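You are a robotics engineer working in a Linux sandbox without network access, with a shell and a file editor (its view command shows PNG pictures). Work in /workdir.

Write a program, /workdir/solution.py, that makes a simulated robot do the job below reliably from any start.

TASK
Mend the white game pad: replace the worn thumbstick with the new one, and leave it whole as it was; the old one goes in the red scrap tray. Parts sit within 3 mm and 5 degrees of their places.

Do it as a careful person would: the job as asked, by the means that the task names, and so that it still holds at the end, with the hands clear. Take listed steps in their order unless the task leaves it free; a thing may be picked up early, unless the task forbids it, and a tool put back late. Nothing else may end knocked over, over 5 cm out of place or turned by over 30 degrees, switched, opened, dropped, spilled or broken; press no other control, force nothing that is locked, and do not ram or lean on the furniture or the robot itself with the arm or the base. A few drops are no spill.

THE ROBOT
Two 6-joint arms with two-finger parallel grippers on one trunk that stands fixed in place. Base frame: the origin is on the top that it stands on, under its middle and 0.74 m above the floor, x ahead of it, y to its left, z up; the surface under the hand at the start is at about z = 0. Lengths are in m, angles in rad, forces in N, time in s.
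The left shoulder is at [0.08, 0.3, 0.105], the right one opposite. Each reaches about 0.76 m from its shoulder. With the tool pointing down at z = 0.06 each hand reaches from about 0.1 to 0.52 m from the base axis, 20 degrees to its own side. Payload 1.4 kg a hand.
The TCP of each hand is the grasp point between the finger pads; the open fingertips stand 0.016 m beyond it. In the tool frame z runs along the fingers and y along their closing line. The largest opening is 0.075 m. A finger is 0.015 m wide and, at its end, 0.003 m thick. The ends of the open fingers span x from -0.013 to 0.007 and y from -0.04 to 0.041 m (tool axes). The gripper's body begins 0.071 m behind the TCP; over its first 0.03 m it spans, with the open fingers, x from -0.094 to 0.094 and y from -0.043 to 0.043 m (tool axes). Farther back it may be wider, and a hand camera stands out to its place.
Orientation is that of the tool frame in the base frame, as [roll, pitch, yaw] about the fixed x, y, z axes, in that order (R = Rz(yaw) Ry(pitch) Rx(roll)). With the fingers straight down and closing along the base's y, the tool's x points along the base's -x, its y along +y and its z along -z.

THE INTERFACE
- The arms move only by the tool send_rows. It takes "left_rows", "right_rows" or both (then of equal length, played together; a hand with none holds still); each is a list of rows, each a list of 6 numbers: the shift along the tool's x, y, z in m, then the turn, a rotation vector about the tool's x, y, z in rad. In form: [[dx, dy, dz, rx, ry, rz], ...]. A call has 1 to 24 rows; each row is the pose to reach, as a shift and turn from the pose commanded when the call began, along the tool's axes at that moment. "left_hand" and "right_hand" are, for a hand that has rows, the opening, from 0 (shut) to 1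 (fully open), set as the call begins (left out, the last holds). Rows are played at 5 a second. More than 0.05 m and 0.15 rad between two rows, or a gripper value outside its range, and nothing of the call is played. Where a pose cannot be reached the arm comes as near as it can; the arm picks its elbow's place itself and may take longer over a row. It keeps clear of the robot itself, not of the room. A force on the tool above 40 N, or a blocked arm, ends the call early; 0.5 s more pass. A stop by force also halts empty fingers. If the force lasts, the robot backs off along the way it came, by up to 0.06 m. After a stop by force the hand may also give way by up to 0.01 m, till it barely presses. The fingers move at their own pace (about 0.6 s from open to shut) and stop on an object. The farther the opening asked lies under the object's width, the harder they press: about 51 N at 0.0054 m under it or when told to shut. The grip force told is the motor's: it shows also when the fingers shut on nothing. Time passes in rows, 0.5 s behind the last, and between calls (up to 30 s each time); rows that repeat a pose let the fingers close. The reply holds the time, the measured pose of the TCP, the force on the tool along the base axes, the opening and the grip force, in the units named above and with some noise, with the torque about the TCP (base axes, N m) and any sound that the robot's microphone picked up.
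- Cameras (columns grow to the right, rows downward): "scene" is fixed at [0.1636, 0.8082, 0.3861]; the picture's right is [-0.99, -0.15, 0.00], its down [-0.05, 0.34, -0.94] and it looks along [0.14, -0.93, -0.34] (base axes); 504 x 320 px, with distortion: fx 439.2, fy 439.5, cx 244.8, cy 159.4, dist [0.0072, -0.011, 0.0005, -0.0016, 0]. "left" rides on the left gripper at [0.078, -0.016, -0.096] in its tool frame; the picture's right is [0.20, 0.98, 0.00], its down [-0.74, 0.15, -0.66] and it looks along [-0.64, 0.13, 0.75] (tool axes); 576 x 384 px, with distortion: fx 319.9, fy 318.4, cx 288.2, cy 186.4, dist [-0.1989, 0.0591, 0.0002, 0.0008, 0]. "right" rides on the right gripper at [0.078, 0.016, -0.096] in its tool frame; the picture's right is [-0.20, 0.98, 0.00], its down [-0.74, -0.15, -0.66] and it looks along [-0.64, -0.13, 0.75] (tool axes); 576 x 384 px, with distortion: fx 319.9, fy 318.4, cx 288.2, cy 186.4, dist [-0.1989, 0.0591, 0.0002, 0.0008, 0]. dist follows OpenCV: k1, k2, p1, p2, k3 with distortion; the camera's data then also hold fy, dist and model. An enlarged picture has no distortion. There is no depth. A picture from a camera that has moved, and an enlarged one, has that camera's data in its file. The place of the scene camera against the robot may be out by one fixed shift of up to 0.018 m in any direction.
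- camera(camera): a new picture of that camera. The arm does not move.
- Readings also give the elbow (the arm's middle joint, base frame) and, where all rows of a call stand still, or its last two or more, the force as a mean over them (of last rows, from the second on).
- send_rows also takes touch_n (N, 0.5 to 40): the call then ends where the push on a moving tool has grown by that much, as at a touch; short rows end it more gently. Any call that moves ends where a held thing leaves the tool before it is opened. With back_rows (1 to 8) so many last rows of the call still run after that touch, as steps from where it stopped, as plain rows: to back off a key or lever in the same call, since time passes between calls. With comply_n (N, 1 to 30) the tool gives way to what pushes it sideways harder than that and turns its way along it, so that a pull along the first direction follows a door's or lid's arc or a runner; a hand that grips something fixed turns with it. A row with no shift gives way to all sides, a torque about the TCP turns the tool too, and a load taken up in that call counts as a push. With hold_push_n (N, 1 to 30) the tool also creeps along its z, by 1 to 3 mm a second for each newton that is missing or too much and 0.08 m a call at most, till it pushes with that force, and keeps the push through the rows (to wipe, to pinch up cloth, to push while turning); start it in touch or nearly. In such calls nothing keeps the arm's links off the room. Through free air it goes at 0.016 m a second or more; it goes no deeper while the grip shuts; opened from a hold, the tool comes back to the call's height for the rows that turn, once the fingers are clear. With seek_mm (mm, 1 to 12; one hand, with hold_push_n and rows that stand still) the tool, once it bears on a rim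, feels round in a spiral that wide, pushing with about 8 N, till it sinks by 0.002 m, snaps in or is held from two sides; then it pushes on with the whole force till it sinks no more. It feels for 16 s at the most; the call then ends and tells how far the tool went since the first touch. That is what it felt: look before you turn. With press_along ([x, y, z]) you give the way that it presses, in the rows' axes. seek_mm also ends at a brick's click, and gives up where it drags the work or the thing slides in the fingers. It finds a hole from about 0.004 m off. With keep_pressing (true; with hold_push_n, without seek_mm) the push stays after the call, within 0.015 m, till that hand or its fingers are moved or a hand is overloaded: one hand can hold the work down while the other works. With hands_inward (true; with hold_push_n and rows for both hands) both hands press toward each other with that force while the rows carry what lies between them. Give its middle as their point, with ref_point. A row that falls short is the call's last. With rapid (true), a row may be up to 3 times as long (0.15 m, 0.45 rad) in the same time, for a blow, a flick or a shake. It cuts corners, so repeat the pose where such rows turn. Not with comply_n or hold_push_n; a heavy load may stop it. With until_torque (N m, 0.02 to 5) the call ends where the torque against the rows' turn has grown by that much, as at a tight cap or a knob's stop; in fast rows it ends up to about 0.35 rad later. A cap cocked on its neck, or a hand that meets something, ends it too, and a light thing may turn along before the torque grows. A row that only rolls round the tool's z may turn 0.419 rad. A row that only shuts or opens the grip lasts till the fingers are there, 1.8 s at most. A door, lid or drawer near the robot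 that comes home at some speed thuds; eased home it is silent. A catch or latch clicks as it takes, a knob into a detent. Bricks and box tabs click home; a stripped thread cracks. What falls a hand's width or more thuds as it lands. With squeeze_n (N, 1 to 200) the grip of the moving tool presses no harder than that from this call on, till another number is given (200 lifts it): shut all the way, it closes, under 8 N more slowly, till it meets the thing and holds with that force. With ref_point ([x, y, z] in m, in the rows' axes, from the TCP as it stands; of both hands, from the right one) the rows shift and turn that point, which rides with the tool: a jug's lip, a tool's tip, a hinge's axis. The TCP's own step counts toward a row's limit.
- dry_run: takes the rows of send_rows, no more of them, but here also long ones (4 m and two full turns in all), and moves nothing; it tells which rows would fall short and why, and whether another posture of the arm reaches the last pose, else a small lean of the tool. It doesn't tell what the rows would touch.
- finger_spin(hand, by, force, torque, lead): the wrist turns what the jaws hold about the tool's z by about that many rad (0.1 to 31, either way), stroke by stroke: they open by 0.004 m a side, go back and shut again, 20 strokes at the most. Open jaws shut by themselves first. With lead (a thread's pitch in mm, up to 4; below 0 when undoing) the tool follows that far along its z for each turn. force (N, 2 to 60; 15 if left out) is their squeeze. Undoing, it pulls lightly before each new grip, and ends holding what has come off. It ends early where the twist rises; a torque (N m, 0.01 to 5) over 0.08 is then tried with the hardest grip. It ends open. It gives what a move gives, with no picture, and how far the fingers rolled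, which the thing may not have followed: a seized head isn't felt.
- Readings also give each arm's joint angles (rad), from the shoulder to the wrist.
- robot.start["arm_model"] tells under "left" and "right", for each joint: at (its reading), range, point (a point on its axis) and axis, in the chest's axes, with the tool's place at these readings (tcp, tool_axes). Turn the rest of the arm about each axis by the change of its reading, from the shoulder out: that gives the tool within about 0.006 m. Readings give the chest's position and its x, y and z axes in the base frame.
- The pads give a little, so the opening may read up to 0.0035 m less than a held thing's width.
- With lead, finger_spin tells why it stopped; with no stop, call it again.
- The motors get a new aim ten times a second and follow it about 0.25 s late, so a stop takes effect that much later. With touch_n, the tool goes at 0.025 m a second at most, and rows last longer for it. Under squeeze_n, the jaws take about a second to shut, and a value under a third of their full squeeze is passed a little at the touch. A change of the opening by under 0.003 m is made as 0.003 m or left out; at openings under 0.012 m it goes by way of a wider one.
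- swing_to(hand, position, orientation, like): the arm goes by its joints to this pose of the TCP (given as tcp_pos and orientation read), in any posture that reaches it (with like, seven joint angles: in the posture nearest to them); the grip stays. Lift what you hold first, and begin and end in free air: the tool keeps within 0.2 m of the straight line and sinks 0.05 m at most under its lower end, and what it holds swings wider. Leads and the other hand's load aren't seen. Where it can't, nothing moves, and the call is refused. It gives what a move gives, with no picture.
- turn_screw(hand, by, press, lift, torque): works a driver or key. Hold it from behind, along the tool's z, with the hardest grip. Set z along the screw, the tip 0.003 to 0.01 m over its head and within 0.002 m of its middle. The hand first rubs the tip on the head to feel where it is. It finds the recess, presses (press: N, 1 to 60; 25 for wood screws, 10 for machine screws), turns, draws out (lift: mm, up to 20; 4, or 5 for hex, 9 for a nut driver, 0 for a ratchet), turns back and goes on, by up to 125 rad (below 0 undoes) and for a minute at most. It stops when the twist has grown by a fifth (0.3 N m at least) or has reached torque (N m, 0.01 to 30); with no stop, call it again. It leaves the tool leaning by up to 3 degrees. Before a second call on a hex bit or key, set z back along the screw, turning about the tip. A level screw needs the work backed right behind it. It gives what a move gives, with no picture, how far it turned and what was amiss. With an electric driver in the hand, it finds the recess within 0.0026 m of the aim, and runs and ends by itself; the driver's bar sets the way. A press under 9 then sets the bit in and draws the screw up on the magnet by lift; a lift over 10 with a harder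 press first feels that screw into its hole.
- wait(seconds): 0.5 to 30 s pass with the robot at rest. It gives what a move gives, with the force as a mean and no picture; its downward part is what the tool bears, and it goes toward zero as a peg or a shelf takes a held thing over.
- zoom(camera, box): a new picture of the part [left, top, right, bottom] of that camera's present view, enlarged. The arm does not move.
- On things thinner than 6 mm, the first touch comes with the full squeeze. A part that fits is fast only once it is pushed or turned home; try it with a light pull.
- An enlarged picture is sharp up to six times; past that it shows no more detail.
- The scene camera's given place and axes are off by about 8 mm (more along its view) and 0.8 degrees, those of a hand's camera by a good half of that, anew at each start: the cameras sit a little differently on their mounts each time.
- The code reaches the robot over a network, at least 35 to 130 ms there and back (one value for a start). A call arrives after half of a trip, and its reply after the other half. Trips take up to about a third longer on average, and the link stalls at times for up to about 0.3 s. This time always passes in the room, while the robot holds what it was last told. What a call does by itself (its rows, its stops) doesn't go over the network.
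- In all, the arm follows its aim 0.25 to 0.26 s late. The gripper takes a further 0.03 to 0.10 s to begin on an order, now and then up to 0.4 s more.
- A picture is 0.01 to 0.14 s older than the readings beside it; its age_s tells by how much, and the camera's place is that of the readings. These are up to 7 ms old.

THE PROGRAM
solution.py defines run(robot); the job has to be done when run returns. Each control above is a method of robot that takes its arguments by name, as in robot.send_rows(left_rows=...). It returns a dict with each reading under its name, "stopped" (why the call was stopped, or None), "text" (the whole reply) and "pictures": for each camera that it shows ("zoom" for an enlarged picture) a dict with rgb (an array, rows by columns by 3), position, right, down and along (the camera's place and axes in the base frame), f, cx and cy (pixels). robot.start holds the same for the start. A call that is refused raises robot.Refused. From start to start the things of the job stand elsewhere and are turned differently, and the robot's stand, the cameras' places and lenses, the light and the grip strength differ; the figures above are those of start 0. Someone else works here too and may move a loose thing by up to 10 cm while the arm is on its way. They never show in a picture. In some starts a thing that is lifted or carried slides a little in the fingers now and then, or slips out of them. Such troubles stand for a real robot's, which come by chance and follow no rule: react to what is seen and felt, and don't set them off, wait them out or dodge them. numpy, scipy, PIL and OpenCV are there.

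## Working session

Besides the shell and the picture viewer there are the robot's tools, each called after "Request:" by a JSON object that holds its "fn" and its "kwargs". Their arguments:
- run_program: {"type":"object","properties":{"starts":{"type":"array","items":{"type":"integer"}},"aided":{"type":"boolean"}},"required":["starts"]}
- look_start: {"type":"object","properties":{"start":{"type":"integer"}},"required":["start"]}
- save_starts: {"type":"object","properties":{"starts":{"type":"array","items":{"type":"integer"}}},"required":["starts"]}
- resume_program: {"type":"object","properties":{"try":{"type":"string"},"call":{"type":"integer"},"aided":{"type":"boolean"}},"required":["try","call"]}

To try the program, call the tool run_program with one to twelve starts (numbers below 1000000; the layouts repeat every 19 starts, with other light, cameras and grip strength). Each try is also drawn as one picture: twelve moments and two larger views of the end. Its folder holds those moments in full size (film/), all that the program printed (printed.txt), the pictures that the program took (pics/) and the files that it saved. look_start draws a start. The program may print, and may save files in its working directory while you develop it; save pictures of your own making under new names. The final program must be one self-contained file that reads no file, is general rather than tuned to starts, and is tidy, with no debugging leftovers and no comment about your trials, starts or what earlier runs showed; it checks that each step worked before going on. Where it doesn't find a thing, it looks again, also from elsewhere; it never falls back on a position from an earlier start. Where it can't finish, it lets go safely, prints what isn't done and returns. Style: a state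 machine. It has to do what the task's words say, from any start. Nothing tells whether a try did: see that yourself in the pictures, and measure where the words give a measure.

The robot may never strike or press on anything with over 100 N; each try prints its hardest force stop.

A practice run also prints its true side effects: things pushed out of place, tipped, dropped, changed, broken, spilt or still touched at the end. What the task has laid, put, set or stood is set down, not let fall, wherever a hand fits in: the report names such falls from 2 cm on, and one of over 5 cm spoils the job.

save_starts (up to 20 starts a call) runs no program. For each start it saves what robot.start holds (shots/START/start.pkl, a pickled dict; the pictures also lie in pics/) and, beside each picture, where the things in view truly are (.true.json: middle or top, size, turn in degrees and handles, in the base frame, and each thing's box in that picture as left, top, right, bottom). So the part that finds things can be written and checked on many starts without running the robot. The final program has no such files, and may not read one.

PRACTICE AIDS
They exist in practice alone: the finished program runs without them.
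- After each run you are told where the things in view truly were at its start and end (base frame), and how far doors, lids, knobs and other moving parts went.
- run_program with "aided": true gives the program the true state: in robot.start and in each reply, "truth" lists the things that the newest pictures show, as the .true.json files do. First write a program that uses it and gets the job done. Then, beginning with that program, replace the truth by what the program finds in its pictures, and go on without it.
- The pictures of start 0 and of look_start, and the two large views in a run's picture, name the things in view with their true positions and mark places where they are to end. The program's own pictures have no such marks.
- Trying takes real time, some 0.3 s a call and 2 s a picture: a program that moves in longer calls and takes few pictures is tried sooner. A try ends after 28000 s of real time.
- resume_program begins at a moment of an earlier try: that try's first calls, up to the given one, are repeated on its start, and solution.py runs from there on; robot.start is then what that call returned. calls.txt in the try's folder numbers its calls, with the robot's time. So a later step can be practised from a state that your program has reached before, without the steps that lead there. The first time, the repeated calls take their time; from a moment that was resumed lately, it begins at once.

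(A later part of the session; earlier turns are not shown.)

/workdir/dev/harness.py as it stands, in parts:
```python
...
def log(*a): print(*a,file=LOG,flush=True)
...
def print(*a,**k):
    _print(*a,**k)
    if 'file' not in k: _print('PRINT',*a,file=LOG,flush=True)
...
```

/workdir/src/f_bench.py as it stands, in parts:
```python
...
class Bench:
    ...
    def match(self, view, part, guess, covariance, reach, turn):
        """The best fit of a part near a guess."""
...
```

```bash
cd /workdir; cat src/e_arm.py; cat dev/lib2.py dev/rec2.py dev/t50.py
```

```text
# --------------------------------------------------------------------------
# The arms.  Their joints are springs with dry friction, and their readings
# are off by some degrees: moves are planned in joint space with the friction
# allowed for, and every sighting of a thing lying flat corrects the readings.
# The world is the base frame, lifted to the top of the mat.
# --------------------------------------------------------------------------
MAT_TOP = 6.0
STIFFNESS = np.array([80, 80, 80, 10, 10, 10]) * 1000.0  # N mm / rad
FRICTION = np.array([9.5, 25, 19, 24, 18, 16]) / 1000  # lag of a moving link behind its aim, rad
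PLAY = np.array([3, 2, 1, 3, 2.5, 1.2]) / 1000  # a motor leads its link by up to this
PLAY_RATE = np.array([0.75, 0.08, 0.05, 0.12, 0.15, 0.09])
RUN_UP = np.array([8, -20, -25, 26, 16, 16]) / 1000  # moves every joint, but the tool only upwards
STRAY = 8.0  # however the joints are off, the TCP truly lies about so near to where it is read
SHOULDER = np.eye(6)[1]  # this joint alone moves a hand near the mat almost plumb


class Trouble(Exception):
    """Something did not go as planned; the message says what."""


class Stopped(Trouble):
    """The robot ended a move early."""


class Chain:
    """Forward and inverse kinematics of one arm."""

    JOINTS = [0, 1, 3, 4, 5, 6]

    def __init__(self, model, chest):
        origin = np.array(chest) * 1000 - (0, 0, MAT_TOP)
        self.rest = np.array(model["at"])[self.JOINTS]
        self.low, self.high = np.array(model["range"])[self.JOINTS].T
        self.points = np.array(model["point"])[self.JOINTS] * 1000 + origin
        self.axes = unit(np.array(model["axis"])[self.JOINTS])
        axes = Rotation.from_matrix(np.array(model["tool_axes"]).T).as_matrix()
        self.tool = pose(np.array(model["tcp"]) * 1000 + origin, axes)

    def motion(self, joints):
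        """The tool's pose, and its shift and turn (base axes) for each joint."""
        frame, axes, points = np.eye(4), np.empty((6, 3)), np.empty((6, 3))
        for i, (axis, point) in enumerate(zip(self.axes, self.points)):
            axes[i], points[i] = frame[:3, :3] @ axis, apply(frame, point)
            turn = rot(axis * (joints[i] - self.rest[i]))
            frame = frame @ pose(point - turn @ point, turn)
        frame = frame @ self.tool
        return frame, np.vstack([np.cross(axes, frame[:3, 3] - points).T, axes.T])

    def forward(self, joints):
        return self.motion(joints)[0]

    def solve(self, target, joints):
        """Joint angles for a pose, found from those given; None if there are none."""
        scale = np.array([1, 1, 1, 200, 200, 200])
        for _ in range(40):
            frame, slopes = self.motion(joints)
            error = scale * np.r_[target[:3, 3] - frame[:3, 3], rotvec(target[:3, :3] @ frame[:3, :3].T)]
            if np.abs(error).max() < 0.01:
                return joints
            slopes = slopes * scale[:, None]
            step = np.linalg.solve(slopes.T @ slopes + 4 * np.eye(6), slopes.T @ error)
            joints = joints + step * min(1, 0.4 / np.abs(step).max())
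        return None

    def seed(self, target):
        """The resting posture, turned towards a pose."""
        joints = self.rest.copy()
        way = target[:2, 3] - self.points[0, :2]
        joints[0] = np.arctan2(way[1], way[0]) * self.axes[0, 2]
        frame, slopes = self.motion(joints)
        joints[5] += yaw_of(target @ inv(frame)) * np.sign(slopes[5, 5])
        return joints

    def margin(self, joints):
        return min((joints - self.low).min(), (self.high - joints).min())


class Arm:
    """One arm with its gripper and camera."""

    def __init__(self, robot, side, listener):
        self.robot, self.side, self.listener = robot, side, listener
        self.chain = Chain(robot.start["arm_model"][side], robot.start["chest position"])
        self.read(robot.start)
        self.aim = self.joints.copy()  # joint angles of the pose last commanded
        self.aim_known = False
        self.sag, self.friction = np.zeros(6), FRICTION  # a sliding joint's aim less its reading: sag +- friction
        self.bias = np.zeros(6)  # true less read joint angles, here
        self.doubt = np.diag(np.full(6, 0.04 ** 2))  # covariance of the bias
        picture = robot.start["pictures"][side]
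        self.lens = {key: picture[key] for key in ("f", "cx", "cy", "dist")}
        self.lens["size"] = np.array(picture["rgb"].shape[1::-1], float)
        axes = Rotation.from_matrix(np.c_[picture["right"], picture["down"], picture["along"]])
        camera = pose(np.array(picture["position"]) * 1000 - (0, 0, MAT_TOP), axes.as_matrix())
        self.mount = inv(self.chain.forward(self.joints)) @ camera
        self.calibrated = False

    def read(self, reply):
        axes = Rotation.from_euler("xyz", reply[self.side + "_orientation"]).as_matrix()
        tool = pose(np.array(reply[self.side + "_tcp_pos"]) * 1000 - (0, 0, MAT_TOP), axes)
        joints = np.array(reply[self.side + "_joint angles"])[Chain.JOINTS]
        finer = self.chain.solve(tool, joints)
        self.joints = joints if finer is None else finer
        self.width = reply[self.side + "_grip_width"] * 1000

    def call(self, control, **arguments):
        """Makes the robot move, and takes in its reply."""
        try:
            reply = control(**arguments)
        except self.robot.Refused as refusal:
            raise Trouble(f"a move of the {self.side} arm was refused: {refusal}")
        before, lines = self.joints, reply["text"].splitlines()
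        self.read(reply)
        self.listener(reply)
        way = np.abs(self.joints - before)
        growth = 0.0015 + 0.15 * np.minimum(way, 0.1) + 0.1 * way[1:4].max() ** 0.5 * min(way.max(), 0.1)
        self.doubt = self.doubt + spread(*growth)
        excess = np.sqrt(np.maximum(np.diag(self.doubt) / 0.04 ** 2, 1))
        self.doubt = self.doubt / np.outer(excess, excess)
        reason = reply["stopped"] or next((line for line in lines if "out of reach" in line), None)
        if reason:
            self.halt(reply)
            raise Stopped(f"the {self.side} arm was stopped: {reason}")

    def halt(self, reply):
        """After a stop the aim lies about where the arm is."""
        self.read(reply)
        self.aim, self.aim_known = self.joints.copy(), False

    @property
    def links(self):
        """The best guess of the true joint angles."""
        return self.joints + self.bias - np.clip(PLAY_RATE * (self.aim - self.joints), -PLAY, PLAY)

    @property
    def tool(self):
        return self.chain.forward(self.links)

    def joints_for(self, target, margin=0.05):
        """True joint angles for a pose, or None if it is out of reach."""
        links = self.chain.solve(target, self.chain.seed(target))
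        return links if links is not None and self.chain.margin(links - self.bias) > margin else None

    def reaches(self, target, margin=0.07):
        return self.joints_for(shifted(target, 8 * UP), margin) is not None

    def nearly(self, target):
        """True joint angles for a pose, the tool leaning outwards as far as it must to get there."""
        axis = np.cross(unit(np.r_[target[:2, 3] - self.chain.points[0, :2], 0]), UP)
        for margin, lean in itertools.product((0.05, 0.0), np.arange(0, 26, 2) * DEG):
            links = self.joints_for(pose(target[:3, 3], rot(axis * lean) @ target[:3, :3]), margin)
            if links is not None:
                return links
        raise Trouble(f"the {self.side} arm cannot reach {np.round(target[:3, 3])}")

    # ---- moving ----

    def play(self, aims, opening=None, **options):
        """Sends joint aims as rows, with more rows between them where a step is too long."""
        joints = [self.aim]
        for after in np.clip(aims, self.chain.low + 0.015, self.chain.high - 0.015):
            shift, turn = distance(self.chain.forward(joints[-1]), self.chain.forward(after))
            joints += list(np.linspace(joints[-1], after, int(max(shift / 45, turn / 0.135)) + 2)[1:])
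        if opening is not None:
            options[self.side + "_hand"] = float(np.clip(opening / 75, 0, 1))
        for first in range(1, len(joints), 24):
            start, batch = inv(self.chain.forward(self.aim)), joints[first:first + 24]
            rows = np.array([twist(start @ self.chain.forward(j)) for j in batch]) / (1000, 1000, 1000, 1, 1, 1)
            self.call(self.robot.send_rows, **{self.side + "_rows": rows.round(7).tolist()}, **options)
            self.aim = batch[-1]

    def aim_for(self, links, ways=0.0):
        """The aim that brings the links to these angles, each joint sliding its way (+1, -1, or 0 at ease)."""
        return links - self.bias + self.sag + ways * self.friction

    def follow(self, path, opening=None):
        """Takes the links along a list of true joint angles; gives each joint's last stretch in one direction."""
        before, stretch, aims = self.links, np.zeros(6), []
        for links in path:
            step = np.where(np.abs(links - before) > 0.0008, links - before, 0)
            turning = (step != 0) & (step * stretch <= 0)
            stretch = np.where(turning, step, stretch + step)
            if turning.any():
                aims.append(self.aim_for(before, np.sign(stretch) * np.where(turning, 0.7, 1)))
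            before = before + step
            aims.append(self.aim_for(before, np.sign(stretch)))
        self.play(aims + aims[-1:], opening)
        return stretch

    def adapt(self, links, ways, gain):
        """Learns the lead that joints need when they slide these ways, from where they have stopped."""
        step = gain * np.clip(links - self.links, -0.015, 0.015) * np.abs(ways) / 2
        self.sag = (self.sag + step).clip(-0.025, 0.025)
        self.friction = (self.friction + ways * step).clip(0.4 * FRICTION, 1.8 * FRICTION)

    def route(self, *targets, step=25.0):
        """True joint angles along straight lines from here through these poses."""
        path = []
        for start, target in zip((self.tool,) + targets, targets):
            shift, turn = distance(start, target)
            count = int(max(shift / step, turn / 0.11)) + 1
            path += [self.nearly(between(start, target, (i + 1) / count)) for i in range(count)]
        return path

    def go(self, *targets, step=25.0, opening=None):
        """Goes straight from pose to pose, slowing down at the end; does not stay much too low."""
        path = [self.links] + self.route(*targets, step=step)
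        path = path[1:-1] + [path[-1] + rest * (path[-2] - path[-1]) for rest in (0.4, 0.1, 0)]
        for _ in range(3):
            rising = self.follow(path, opening) * np.sign(RUN_UP) > 0.008
            self.adapt(path[-1], rising * np.sign(RUN_UP), 0.6)
            if self.tool[2, 3] > targets[-1][2, 3] - 4:
                break
            path = path[-1:]

    def land(self, links, run_up=1.0, lead_in=None):
        """Comes down to these angles with all joints sliding the same way as ever."""
        path = lead_in or [self.links + run_up * RUN_UP]
        self.follow(path + [links + rest * run_up * RUN_UP for rest in (1, 0.5, 0.2, 0.05, 0)])
        self.adapt(links, -np.sign(RUN_UP), 0.45)

    def dipped(self, links, drop):
        """These joint angles, with the shoulder alone turned so that the tool is that much lower."""
        return links - SHOULDER * drop / self.chain.motion(links)[1][2, 1]

    def dip(self, drop):
        """Sinks (or rises) by the shoulder alone; friction keeps the other joints where they are."""
        links, aims = self.links, []
        for share in np.r_[np.linspace(0, 1, int(abs(drop) / 3) + 2), 1]:
            aims.append(np.where(SHOULDER, self.aim_for(self.dipped(links, share * drop), np.sign(drop)), self.aim))
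        self.play(aims)

    def touch_down(self, dips=4):
        """Sinks until something bears the hand or its load."""
        for _ in range(dips):
            height = self.tool[2, 3]
            self.dip(8)
            if height - self.tool[2, 3] < 5:
                return self.strain(self.links, (-2, 0, 0))
        raise Trouble(f"the {self.side} hand finds nothing to bear on")

    def resync(self):
        """In free air: commands the present pose outright, so that the aim is known again."""
        aim = self.aim_for(self.links)
        target = self.chain.forward(aim)
        try:
            self.call(self.robot.swing_to, hand=self.side, position=((target[:3, 3] + MAT_TOP * UP) / 1000).tolist(),
                      orientation=Rotation.from_matrix(target[:3, :3]).as_euler("xyz").tolist(),
                      like=np.insert(aim, 2, 0).tolist())
        except Trouble:
            return  # too near the other arm for a swing; the aim is nearly right as it is
        self.aim, self.aim_known = aim, True

    def grip(self, opening, squeeze=200):
        """Opens or shuts the fingers, with the arm at ease."""
        self.play([self.aim_for(self.links)])
        try:
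            self.play([self.aim] * (3 if opening else 6), opening, squeeze_n=squeeze)
        except Stopped:
            self.play([self.aim] * 4, opening, squeeze_n=squeeze)

    def strain(self, links, forces):
        """Makes the tool, held at these angles, pull upwards (or push) with one force after another."""
        give = self.chain.motion(links)[1][2] / STIFFNESS
        aims = []
        for force in forces:
            # The other joints get a little less, so that their friction holds them when the part gives.
            shares = np.where(SHOULDER, force, np.sign(force) * max(abs(force) - 3, 0))
            aims.append(self.aim_for(links, -np.sign(force) * SHOULDER) + shares * give)
        self.play(aims)

    # ---- seeing ----

    def cover(self):
        bodies = [(np.array(body) + (0, self.width / 2, 0)) * (1, side, 1)
                  for body in FINGER_BODIES for side in (-1, 1)]
        return [ConvexHull(apply(inv(self.mount), body)) for body in bodies]

    def picture(self, points=None, most=5.0):
        """An undistorted picture, enlarged as far as these world points allow."""
        self.rein_in()
        lens, size = self.lens, self.lens["size"]
        box = np.r_[0, 0, size]
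        if points is not None:
            local = apply(inv(self.tool @ self.mount), points)
            plane = (local[:, :2] / np.maximum(local[:, 2:], 20)).clip(-1.2, 1.2)
            square = np.minimum(np.sum(plane ** 2, 1, keepdims=True), 1.8)
            plane *= 1 + lens["dist"][0] * square + lens["dist"][1] * square ** 2
            pixels = (plane * lens["f"] + (lens["cx"], lens["cy"])).clip(0, size)
            half = np.clip((np.ptp(pixels, axis=0) / size).max(), 1 / most, 1) * size / 2
            middle = ((pixels.min(0) + pixels.max(0)) / 2).clip(half, size - half)
            box = np.r_[middle - half, middle + half]
        reply = self.robot.zoom(camera=self.side, box=box.tolist())
        self.listener(reply)
        return View(reply["pictures"]["zoom"], self.tool @ self.mount, self.cover())

    def calibrate(self):
        """Finds the camera's true place on the hand from the open fingertips; tells whether it has."""
        tips = [(x, y, z) for x, z in ((12, 22), (-28, -10), (12, 0)) for y in (-50, 50)]
        view = self.picture(apply(self.tool, tips))
        view.camera, view.cover = self.mount, ()
        shape, covariance = fingertip_shape(75), spread(7, 7, 7, 0.006, 0.006, 0.006)
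        depths = [pose(depth * self.mount[:3, 2]) for depth in np.arange(-21, 22, 1.5)]
        starts = search(view, shape, depths, 15, shrink=2, keep=4)
        fit = best(refine(view, shape, start, np.eye(4), covariance) for start in starts)
        if fit.score > 0.65:
            self.mount, self.calibrated = inv(fit.frame) @ self.mount, True
        return self.calibrated

    def rein_in(self):
        """Keeps the bias, and the doubt about it, to what shifts the TCP by no more than is likely."""
        slopes = self.chain.motion(self.joints)[1][:3]
        variances, ways = np.linalg.eigh(slopes @ self.doubt @ slopes.T)
        slopes = ways.T @ slopes
        gain = self.doubt @ slopes.T * np.maximum(variances - STRAY ** 2, 0) / variances ** 2
        shift = slopes @ self.bias
        self.bias = self.bias - gain @ (shift - shift.clip(-1.5 * STRAY, 1.5 * STRAY))
        self.doubt = self.doubt - gain @ slopes @ self.doubt

    def sway(self, frame):
        """How a thing seems to move, in its own frame, with an error in each joint's bias."""
        tool, slopes = self.chain.motion(self.links)
        shift = slopes[:3] + np.cross(slopes[3:].T, frame[:3, 3] - tool[:3, 3]).T
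        return -np.vstack([frame[:3, :3].T @ shift, frame[:3, :3].T @ slopes[3:]])

    def expect(self, frame, play, turn):
        """Covariance of the seeming pose of a thing on the mat whose place is known to play and turn."""
        sway, axes = self.sway(frame), np.kron(np.eye(2), frame[:3, :3])
        return sway @ self.doubt @ sway.T + axes.T @ spread(play, play, 0.2, 0.002, 0.002, turn) @ axes

    def learn(self, fit, guess, covariance):
        """Corrects the bias from the fit of a thing on the mat, and gives that thing's pose."""
        seen = inv(self.tool) @ fit.frame
        gain = self.doubt @ self.sway(guess).T @ np.linalg.inv(covariance)
        self.bias = self.bias + gain @ twist(inv(guess) @ fit.frame)
        self.doubt = self.doubt - gain @ (covariance - fit.covariance) @ gain.T
        return self.tool @ seen


import pickle,json,sys,time,glob,os
for f in sorted(glob.glob('/workdir/src/[a-z]_*.py'))+['/workdir/dev/common.py']: exec(open(f).read())
def start(n): return pickle.load(open(f'/workdir/shots/{n}/start.pkl','rb'))
def chain(side,n=0):
    s=start(n);return Chain(s['arm_model'][side],s['chest position'])
def recs(run):
    R=pickle.load(open(f'/workdir/runs/{run}/rec.pkl','rb'))
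    for e in R:
        v=View.__new__(View);v.__dict__.update(e['v']);v.image=cv2.GaussianBlur(v.rgb.astype(np.float32),(0,0),0.8);e['v']=v
    return R
def ortho(v,F,z,ext=(-100,100,-95,45),k=4,step=10):
    xs=np.arange(ext[0],ext[1],1/k);ys=np.arange(ext[3],ext[2],-1/k)
    X,Y=np.meshgrid(xs,ys);P=apply(F,np.stack([X,Y,X*0+z],-1))
    im=cv2.remap(v.rgb,v.pixels(P).astype(np.float32),None,cv2.INTER_CUBIC)
    im=(255*(im/255.)**0.6).astype(np.uint8)
    for x in range(int(np.ceil(ext[0]/step))*step,ext[1],step):
        for y in range(int(np.ceil(ext[2]/step))*step,ext[3],step):
            cv2.circle(im,(int((x-ext[0])*k),int((ext[3]-y)*k)),2 if x%50==0 and y%50==0 else 1,(255,0,0),-1)
    return im
def bundle(P,free,items,reaches=(8,8,5,5,3,3,2,2),psig=1.5,verbose=True):
    """items: list of dict(views, build(P)->Shape, frame, others)"""
    P=dict(P);P00=dict(P)
    for reach in reaches:
        cache={}
        def get(b):
            if b not in cache:
                S=b(P);D=[]
                for k in free:
                    for eps in (1e-3,-1e-3):
                        Q=dict(P);Q[k]+=eps;S2=b(Q)
                        if len(S2.edges)==len(S.edges): break
                    D.append((S2.edges[:,:3]-S.edges[:,:3])/eps if len(S2.edges)==len(S.edges) else 0*S.edges[:,:3])
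                cache[b]=(S,np.array(D))
            return cache[b]
        n=len(free);N=n+6*len(items);blocks=[]
        for i,it in enumerate(items):
            for v in it['views']:
                S,D=get(getattr(v,'build',None) or it['build'])
                t=Trace(v,S,it['frame'],it.get('others'))
                if len(t.index)<3: continue
                o,c=t.measure(reach);J=t.jacobian(it['frame'])
                A=np.zeros((len(o),N));A[:,n+6*i:n+6*i+6]=J
                A[:,:n]=np.einsum('knc,nc->nk',D[:,t.index],J[:,:3])
                blocks.append((A,o,c*t.lengths/12))
        A=np.vstack([b[0] for b in blocks]);o=np.hstack([b[1] for b in blocks]);c=np.hstack([b[2] for b in blocks])
        x=np.zeros(N);pr=np.r_[np.full(n,1/psig**2),np.hstack([1/np.array(it.get('sigma',[10,10,10,.1,.1,.1]))**2 for it in items])]
        for sc in (0.6,0.45,0.3,0.3):
            w=c/(1+((o-A@x)/(sc*reach))**2)**2/(0.3*reach)**2
            H=A.T@(A*w[:,None])+np.diag(pr);x=np.linalg.solve(H,A.T@(o*w))
        for j,k in enumerate(free): P[k]=max(P[k]+x[j],0.1) if k[-1] in 'f' else P[k]+x[j]
        for i,it in enumerate(items): it['frame']=it['frame']@from_twist(x[n+6*i:n+6*i+6])
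    sd=np.sqrt(np.diag(np.linalg.inv(H)))
    if verbose: print(' '.join(f'{k}={P[k]:.2f}({sd[j]:.2f})' for j,k in enumerate(free)),'medres',np.median(np.abs(o-A@x)[c>0.1]))
    return P
PARTS={p.name:p for p in (CROSS,DISC,PLATE,CAP,BRACKET,WORN,SOUND,NEW,PAD,TRAY)}
def recs(run):
    R={}
    for e in pickle.load(open(f'/workdir/runs/{run}/rec.pkl','rb')):
        R[e['n']]=e
    return R
def view(e):
    v=View.__new__(View);v.__dict__.update(e['v']);v.rgb=cv2.imdecode(e['jpg'],1);v.cover=[ConvexHull(p) if p.shape[1]==3 else type('H',(),dict(equations=p+(0,0,0,1.0)))() for p in v.cover];v.image=cv2.GaussianBlur(v.rgb.astype(np.float32),(0,0),0.8);return v
def bench(e,f):
    b=Bench.__new__(Bench);b.fitted=[PARTS[n] for n in f['fitted']];b.places={PARTS[n]:x for n,x in f['places'].items()};b.seats={PARTS[n]:x for n,x in f['seats'].items()}
    b.carried=PARTS.get(f['carried']);b.in_hand=f['in_hand'];b.holder=type('A',(),dict(tool=e['tool']))();return b
# usage: rec2.py cols scale run:call[r] ...
exec(open('/workdir/dev/lib2.py').read())
cols=int(sys.argv[1]);k=float(sys.argv[2]);ims=[];C={}
for a in sys.argv[3:]:
    run,a=a.split(':');run=[os.path.basename(p) for p in glob.glob(f'/workdir/runs/{run.replace("_","_start")}')][0]
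    if run not in C: C[run]=recs(run)
    R=C[run];n=int(a.rstrip('r'));n=min(R,key=lambda x:abs(x-n));e=R[n];v=view(e);it=[];t=''
    for f in e['fits'][:0 if a[-1]=='r' else None]:
        b=bench(e,f);p=PARTS[f['part']];it.append((b.shape_of(p),f['frame'],b.in_the_way(p)));t+=' %s %.2f'%(p.name.split()[-1],f['score'])
    m=draw(v,it,k).copy();cv2.putText(m,f"{run[9:]}:{n}{t}",(4,16),0,0.55,(255,0,0),2);ims.append(m)
grid(ims,'/workdir/dev/m.png',cols)
exec(open('/workdir/dev/lib2.py').read())
ims=[]
for run,n in (('049_start29',344),('049_start45',341)):
    R=recs(run);e=R[n];v=view(e);f=e['fits'][0];b=bench(e,f)
    guess=e['tool']@f['in_hand'];axes=np.kron(np.eye(2),f['in_hand'][:3,:3])
    cov=axes.T@spread(0.6,0.5,1.5,0.02,0.05,0.02)@axes
    for oth in (b.in_the_way(CAP),None):
        fit=refine(v,CAP.shape,guess,guess,cov,oth);print(run,fit.score,fit.share,tw(inv(guess)@fit.frame))
        ims.append(draw(v,[(CAP.shape,fit.frame,oth)]))
grid(ims,'dev/m.png',2)
```

```bash
cd /workdir; python3 dev/lg.py 057_start75 345 368 -v | cut -c1-170 | head -70; python3 dev/rec2.py 3 1 057_75:359r 057_75:360r 057_75:363r 057_75:364r 057_75:366r 057_69:364r
```

```text
057_start75
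[345] INSPECT t=616
#346 l pad 0.67 len 90 d [-0.7 0.9 0.4 0.1 0.3 0.1]
#347 l bracket 0.74 len 82 d [0.1 0.3 -1. -0.3 -0.5 -0.1]
OFF stick bracket [0.3 -1. 0.5]
[347] NEXT t=616
PRINT Done: stick bracket onto its seat
[347] PLAN ('sound thumbstick', 'checked') t=616 real=964
[347] REVIEW t=616
#350 l pad 0.71 len 73 d [-0.1 1.3 -0.5 0. -0.2 0.1]
#351 l thumbstick 0.74 len 56 d [-0.2 -0.1 0.6 -0.3 0. 0.2]
OFF sound thumbstick [0.2 0.6 0.4]
[351] NEXT t=620
PRINT Done: sound thumbstick checked
[351] PLAN ('new thumbstick', 'checked') t=620 real=968
[351] REVIEW t=620
#353 l pad 0.66 len 93 d [1.2 -2.3 0.3 -0. 0.2 -0.]
#354 l thumbstick 0.82 len 56 d [-0.4 -0.3 0.7 -0.2 -0.1 -0.1]
OFF new thumbstick [0.5 0.7 0.2]
[354] NEXT t=622
PRINT Done: new thumbstick checked
[354] PLAN ('lock cap', 'onto its seat') t=622 real=972
way left [277. 305. 0. -35. 0.] -> [330. 83. 27. -35. 0.] True
[354] FIND t=622
#356 l cap 0.97 len 100 d [-5.1 -2. -1.7 -0.3 0.4 -0.]
[356] GRASP t=628
land [-0.1 -0. 0.3 -0.1 0.2 -0.1] lead [-12. 24. 16. -23. -20. -13.]
#358 l cap 0.86 len 100 d [0.2 -0.6 0.7 0.1 0. -0.2]
grip (0, 45) w 13.9
[360] CARRY t=637
#363 l pad 0.60 len 91 d [-0.8 -0.5 1.4 -0.3 -0.4 0.2]
#364 l cap 0.62 len 40 d [-0.4 0.4 7.6 -1.1 0.2 0.]
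#364 l cap 0.62 len 40 d [-0.4 0.5 12.5 -0.6 0.2 0.]
#364 l cap 0.14 len 72 d [0.7 1.7 3.6 -3.9 0.3 0.]
PRINT Trouble in state 'carry': the lock cap is not in the fingers as it should be
[364] RECOVER t=643
[364] UNLOAD t=643
unload to [280. 305. 0. -34.6 0.] carry
[364] CARRY t=643
#366 l cap 0.60 len 38 d [-0.4 0.5 7.6 -0. 0.1 -0.]
#366 l cap 0.60 len 38 d [-0.4 0.6 12.6 0.2 0.1 -0.]
#366 l cap 0.11 len 71 d [-0.5 0.6 3.2 -0.7 -0.2 0.]
PRINT Trouble in state 'carry': the lock cap is not in the fingers as it should be
[366] RECOVER t=648
[366] UNLOAD t=648
unload to [280. 305. 0. -34.7 0.] carry
[366] CARRY t=648
#368 l cap 0.62 len 38 d [-0.4 0.5 7.6 -0.3 0.1 0.]
#368 l cap 0.61 len 38 d [-0.5 0.5 12.6 0. 0.1 -0.]
#368 l cap 0.09 len 71 d [-0.3 0.5 3.2 -1.5 -0.1 0.]
PRINT Trouble in state 'carry': the lock cap is not in the fingers as it should be
[368] RECOVER t=650
[368] UNLOAD t=650
unload to [280. 305. 0. -34.7 0.] carry
[368] CARRY t=650
```

View /workdir/dev/m.png

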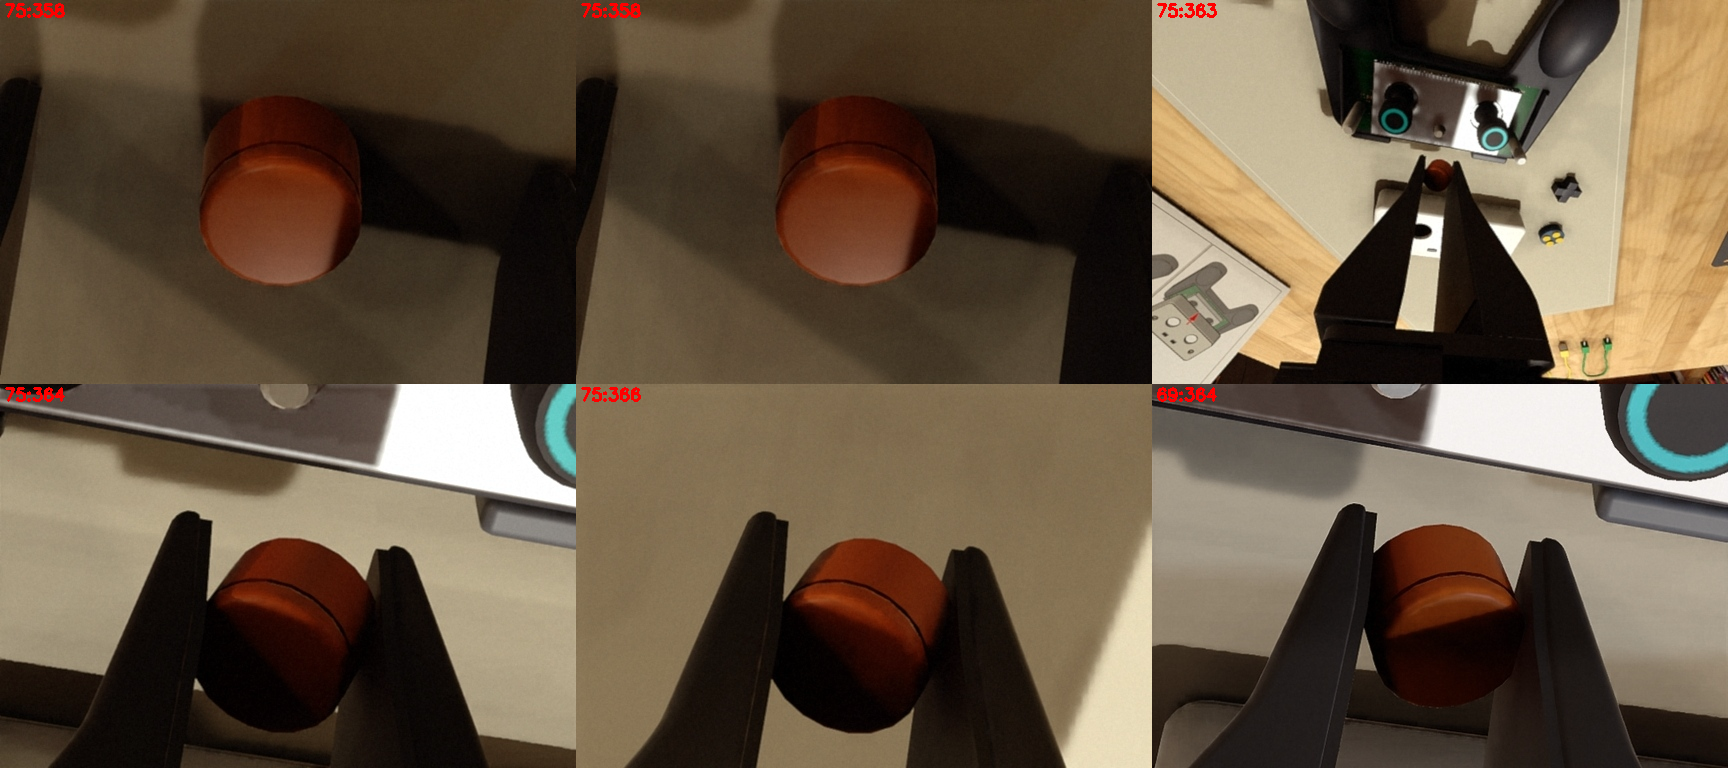

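```bash
cd /workdir; cat > dev/t60.py <<'E'
import glob,re,collections,numpy as np
W=collections.defaultdict(list)
for f in sorted(glob.glob('/workdir/runs/0[45][0-9]_start*/log.txt')):
    cur=None;land=None
    for l in open(f):
        m=re.match(r"\[(\d+)\] (\w+) \('(.*?)', '(.*?)'\)",l)
        if m: cur=m.groups()
        if l.strip().startswith('land'): land=l.strip()
        if l.strip().startswith('#'): see=l.strip()
        m=re.match(r"\s+grip \(0, 45\) w ([\d.]+)",l)
        if m and cur: W[cur[2],cur[3]].append((float(m.group(1)),f.split('/')[3],cur[0],land,see))
for k,v in W.items():
    w=np.array([x[0] for x in v]);print(k,len(w),np.percentile(w,[0,5,50,95,100]))
    for x in v:
        if abs(x[0]-np.median(w))>0.7: print('     ',x[:3],x[3][:45],x[4])
E
python3 dev/t60.py | cut -c1-190 | head -70
```

```text
('game pad', 'to the work place') 68 [57.5   57.535 57.7   57.8   57.8  ]
('direction cross', 'aside') 73 [ 6.8  6.8 22.  22.1 22.1]
      (6.8, '042_start34', '52') land [ 0.2 -0.3  0.4 -0.1  0.1  0.2] lead [-1 #56 l pad 0.76 len 64 d [0.3 0.1 0.  0.  0.  0. ]
      (6.8, '042_start34', '81') land [-0.2  0.8  1.1 -0.2  0.3  0.2] lead [-1 #85 l pad 0.78 len 63 d [-0.  -0.1 -0.1  0.   0.  -0. ]
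      (6.8, '042_start34', '114') land [ 0.2 -0.   0.3 -0.3  0.  -0.1] lead [-1 #116 l pad 0.77 len 64 d [-0.2  0.   0.4 -0.  -0.1  0. ]
      (6.8, '042_start34', '148') land [ 0.3  0.2  0.3 -0.3  0.  -0. ] lead [-1 #150 l pad 0.78 len 64 d [-0.4 -0.   0.3  0.  -0.  -0.1]
      (6.8, '042_start34', '175') land [ 0.   0.   1.2 -0.2 -0.   0.1] lead [-1 #179 l pad 0.76 len 64 d [ 0.1 -0.1  0.  -0.  -0.  -0.1]
('button disc', 'aside') 72 [22.3 22.4 22.5 22.7 22.7]
('face plate', 'aside') 64 [57.  57.1 57.3 57.4 57.5]
('lock cap', 'aside') 64 [11.8   11.8   11.9   12.085 12.1  ]
('stick bracket', 'aside') 64 [42.8 42.8 43.  43.2 43.2]
('worn thumbstick', 'into the tray') 67 [15.   15.43 15.6  15.7  15.8 ]
('new thumbstick', 'onto its seat') 70 [15.3   15.445 15.6   15.7   15.8  ]
('stick bracket', 'onto its seat') 60 [42.8   42.8   42.9   43.105 43.2  ]
('lock cap', 'onto its seat') 61 [11.7 11.8 11.9 12.  13.9]
      (13.5, '057_start69', '356') land [ 1.2  1.1  1.1 -0.5  0.2  0.2] lead [-1 #358 l cap 0.96 len 100 d [ 0.3 -0.5 -0.5 -0.4  0.5 -0.2]
      (13.9, '057_start75', '356') land [-0.1 -0.   0.3 -0.1  0.2 -0.1] lead [-1 #358 l cap 0.86 len 100 d [ 0.2 -0.6  0.7  0.1  0.  -0.2]
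('face plate', 'onto its seat') 53 [57.  57.1 57.3 57.4 57.5]
('direction cross', 'onto its seat') 54 [21.8 21.9 22.  22.1 22.2]
('button disc', 'onto its seat') 53 [22.3 22.4 22.5 22.7 22.7]
('game pad', 'back') 22 [57.5 57.6 57.7 57.8 57.9]
('new thumbstick', 'aside') 13 [15.4 15.4 15.6 15.8 15.8]
('game pad', 'back to its place') 30 [57.5 57.6 57.7 57.8 57.8]
```

```bash
cd /workdir; python3 dev/lg.py 057_start76 178 226 -v | cut -c1-190 | head -90; python3 dev/rec2.py 4 0.75 057_76:186r 057_76:191r 057_76:194r 057_76:196r 057_76:199r 057_76:203r 057_76:212r 057_76:224r
```

```text
057_start76
#178 l bracket 0.80 len 75 d [0.7 -0.3 -1.7 -0.4 -0.3 0.2]
OFF stick bracket [0.7 -1.7 0.5]
[178] GRASP t=336
land [-0.1 -0.6 -1.8 0.1 -0.4 -0.2] lead [-10. 28. 11. -24. -22. -15.]
#180 l pad 0.70 len 86 d [0.8 0.2 -0.9 -0.1 -0.2 0.1]
land [0. -1.2 0. 0. -0.2 0.] lead [-12. 29. 9. -21. -22. -16.]
#182 l pad 0.68 len 86 d [0.1 -0.2 -0.2 -0. 0. 0.]
grip (0, 45) w 42.9
[184] LIFT t=346
INHAND bracket 0.75 [0.5 0.1 -0.8 -0.5 -0.4 -0.2]
#186 l pad 0.67 len 46 d [-0.4 -0.3 0.2 -0. -0.1 -0.1]
MEASURE [0.6 -0.6 -0.9 -0.5 -0.2 -0.2]
land [-2.3 -0.4 1.3 -0.2 -0.4 -0.] lead [-13. 27. 10. -18. -24. -17.]
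land [-1.7 -0.3 1.3 0.1 -0.2 -0.1] lead [-12. 26. 10. -14. -23. -17.]
land [-1. 0.1 2. -0.1 -0.1 0.] lead [-13. 24. 9. -11. -24. -17.]
land [-0.2 -0.5 1.2 0.3 0.2 -0.1] lead [-12. 22. 9. -11. -22. -18.]
land [0.3 0.6 1.1 0.1 0.4 0.1] lead [-11. 20. 11. -12. -21. -16.]
INHAND bracket 0.72 [0. -0.1 -0.1 -0.3 0.1 -0.1]
#194 l pad 0.70 len 44 d [0.4 0.4 -0.1 0. -0.1 0.]
MEASURE [-1.8 0.2 12.3 -0.3 1.5 -0.2]
from z 46.1
dip -18 z 60.4 [5. -4.2 -1.1]
INHAND bracket 0.74 [0.1 0. -0.3 0.2 -0.1 0.]
#198 l pad 0.71 len 46 d [-0.7 -0. 0.8 -0.1 0.1 -0.1]
MEASURE [2.2 1.5 39.4 0.4 -0.6 0.4]
[198] CARRY t=368
INHAND bracket 0.80 [0.1 -0. -5.1 -0.3 -1.5 -0.3]
[201] SET_DOWN t=374
from z 26.7
dip 8 z 18.9 [-0.9 0.6 2.2]
from z 18.9
dip 8 z 18.2 [-2.5 0.6 5.4]
strain left 0 [0.9 0.2 -0.7 0. 0.1 -0.] [-0.2 0.3 0.7]
grip (74,) w 74.0
#209 l bracket 0.72 len 100 d [0.9 -0.4 -2.4 0.1 -0.1 0.2]
[209] NEXT t=385
PRINT Done: stick bracket aside
[209] PLAN ('sound thumbstick', 'checked') t=385 real=695
[209] REVIEW t=385
#212 l pad 0.63 len 70 d [-3. 0.4 1.8 -0.3 0.5 0.]
#213 l thumbstick 0.20 len 100 d [0. -0.3 2.6 -1.1 2.5 -0.2]
OFF sound thumbstick [inf inf inf]
PRINT Trouble in state 'review': the sound thumbstick is not on its seat
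[213] RECOVER t=391
grip (59.9,) w 59.9
[216] LOCATE t=395
#218 l pad 0.63 len 78 d [0.3 -0. 0.2 0. 0.1 0.1]
#219 l thumbstick 0.17 len 92 d [-0.1 -0.3 -0.8 -0.2 -0.1 -0.2]
OFF sound thumbstick [inf inf inf]
#221 l pad 0.70 len 88 d [0.7 0.5 1.2 0. -0.2 -0.1]
PORE #222 0.85 [329.2 66.4 44.8 -33.7 148.4] 0.65 [293.8 91.2 39.3 -42.4 148.9] 0.65 [296.2 90. 40.3 -63.6 163.6]
PORE #223 0.79 [331.4 66.6 45.3 -38. 150.2] 0.72 [332.9 66.3 42.3 -52.5 149.9] 0.63 [335.1 66.1 37.4 -34.1 142.]
ASKEW #223 0.79 [331.4 66.6 45.3 -38. 150.2] d [-1.7 1.4 0.5 1.1 1.8 -0.]
PORE #224 0.84 [298.1 89.5 38.1 44.1 166.9] 0.81 [295.3 91.7 47.9 -27.5 170.6] 0.79 [296.9 91.1 42.7 -53.9 161.9]
ASKEW #224 0.84 [297.2 89.8 41.7 44.1 166.9] d [-4.3 0.8 -0.2 -10.4 20.9 1.5]
PORE #225 0.82 [300.3 90.6 36. -78.3 177.9] 0.81 [295.6 91.6 47.7 -116.7 170.5] 0.78 [298.9 90.4 30.7 -104.6 171.3]
ASKEW #225 0.82 [299. 91. 41. -78.3 177.9] d [-2.7 -1.4 0.1 -12.2 7.4 -7.2]
[225] PLAN ('sound thumbstick', 'aside') t=400 real=814
[225] PLAN_PINCH t=400
PRINT Trouble in state 'plan_pinch': the fingers cannot get at the sound thumbstick
[225] RECOVER t=400
grip (74.80000000000001,) w 74.8
```

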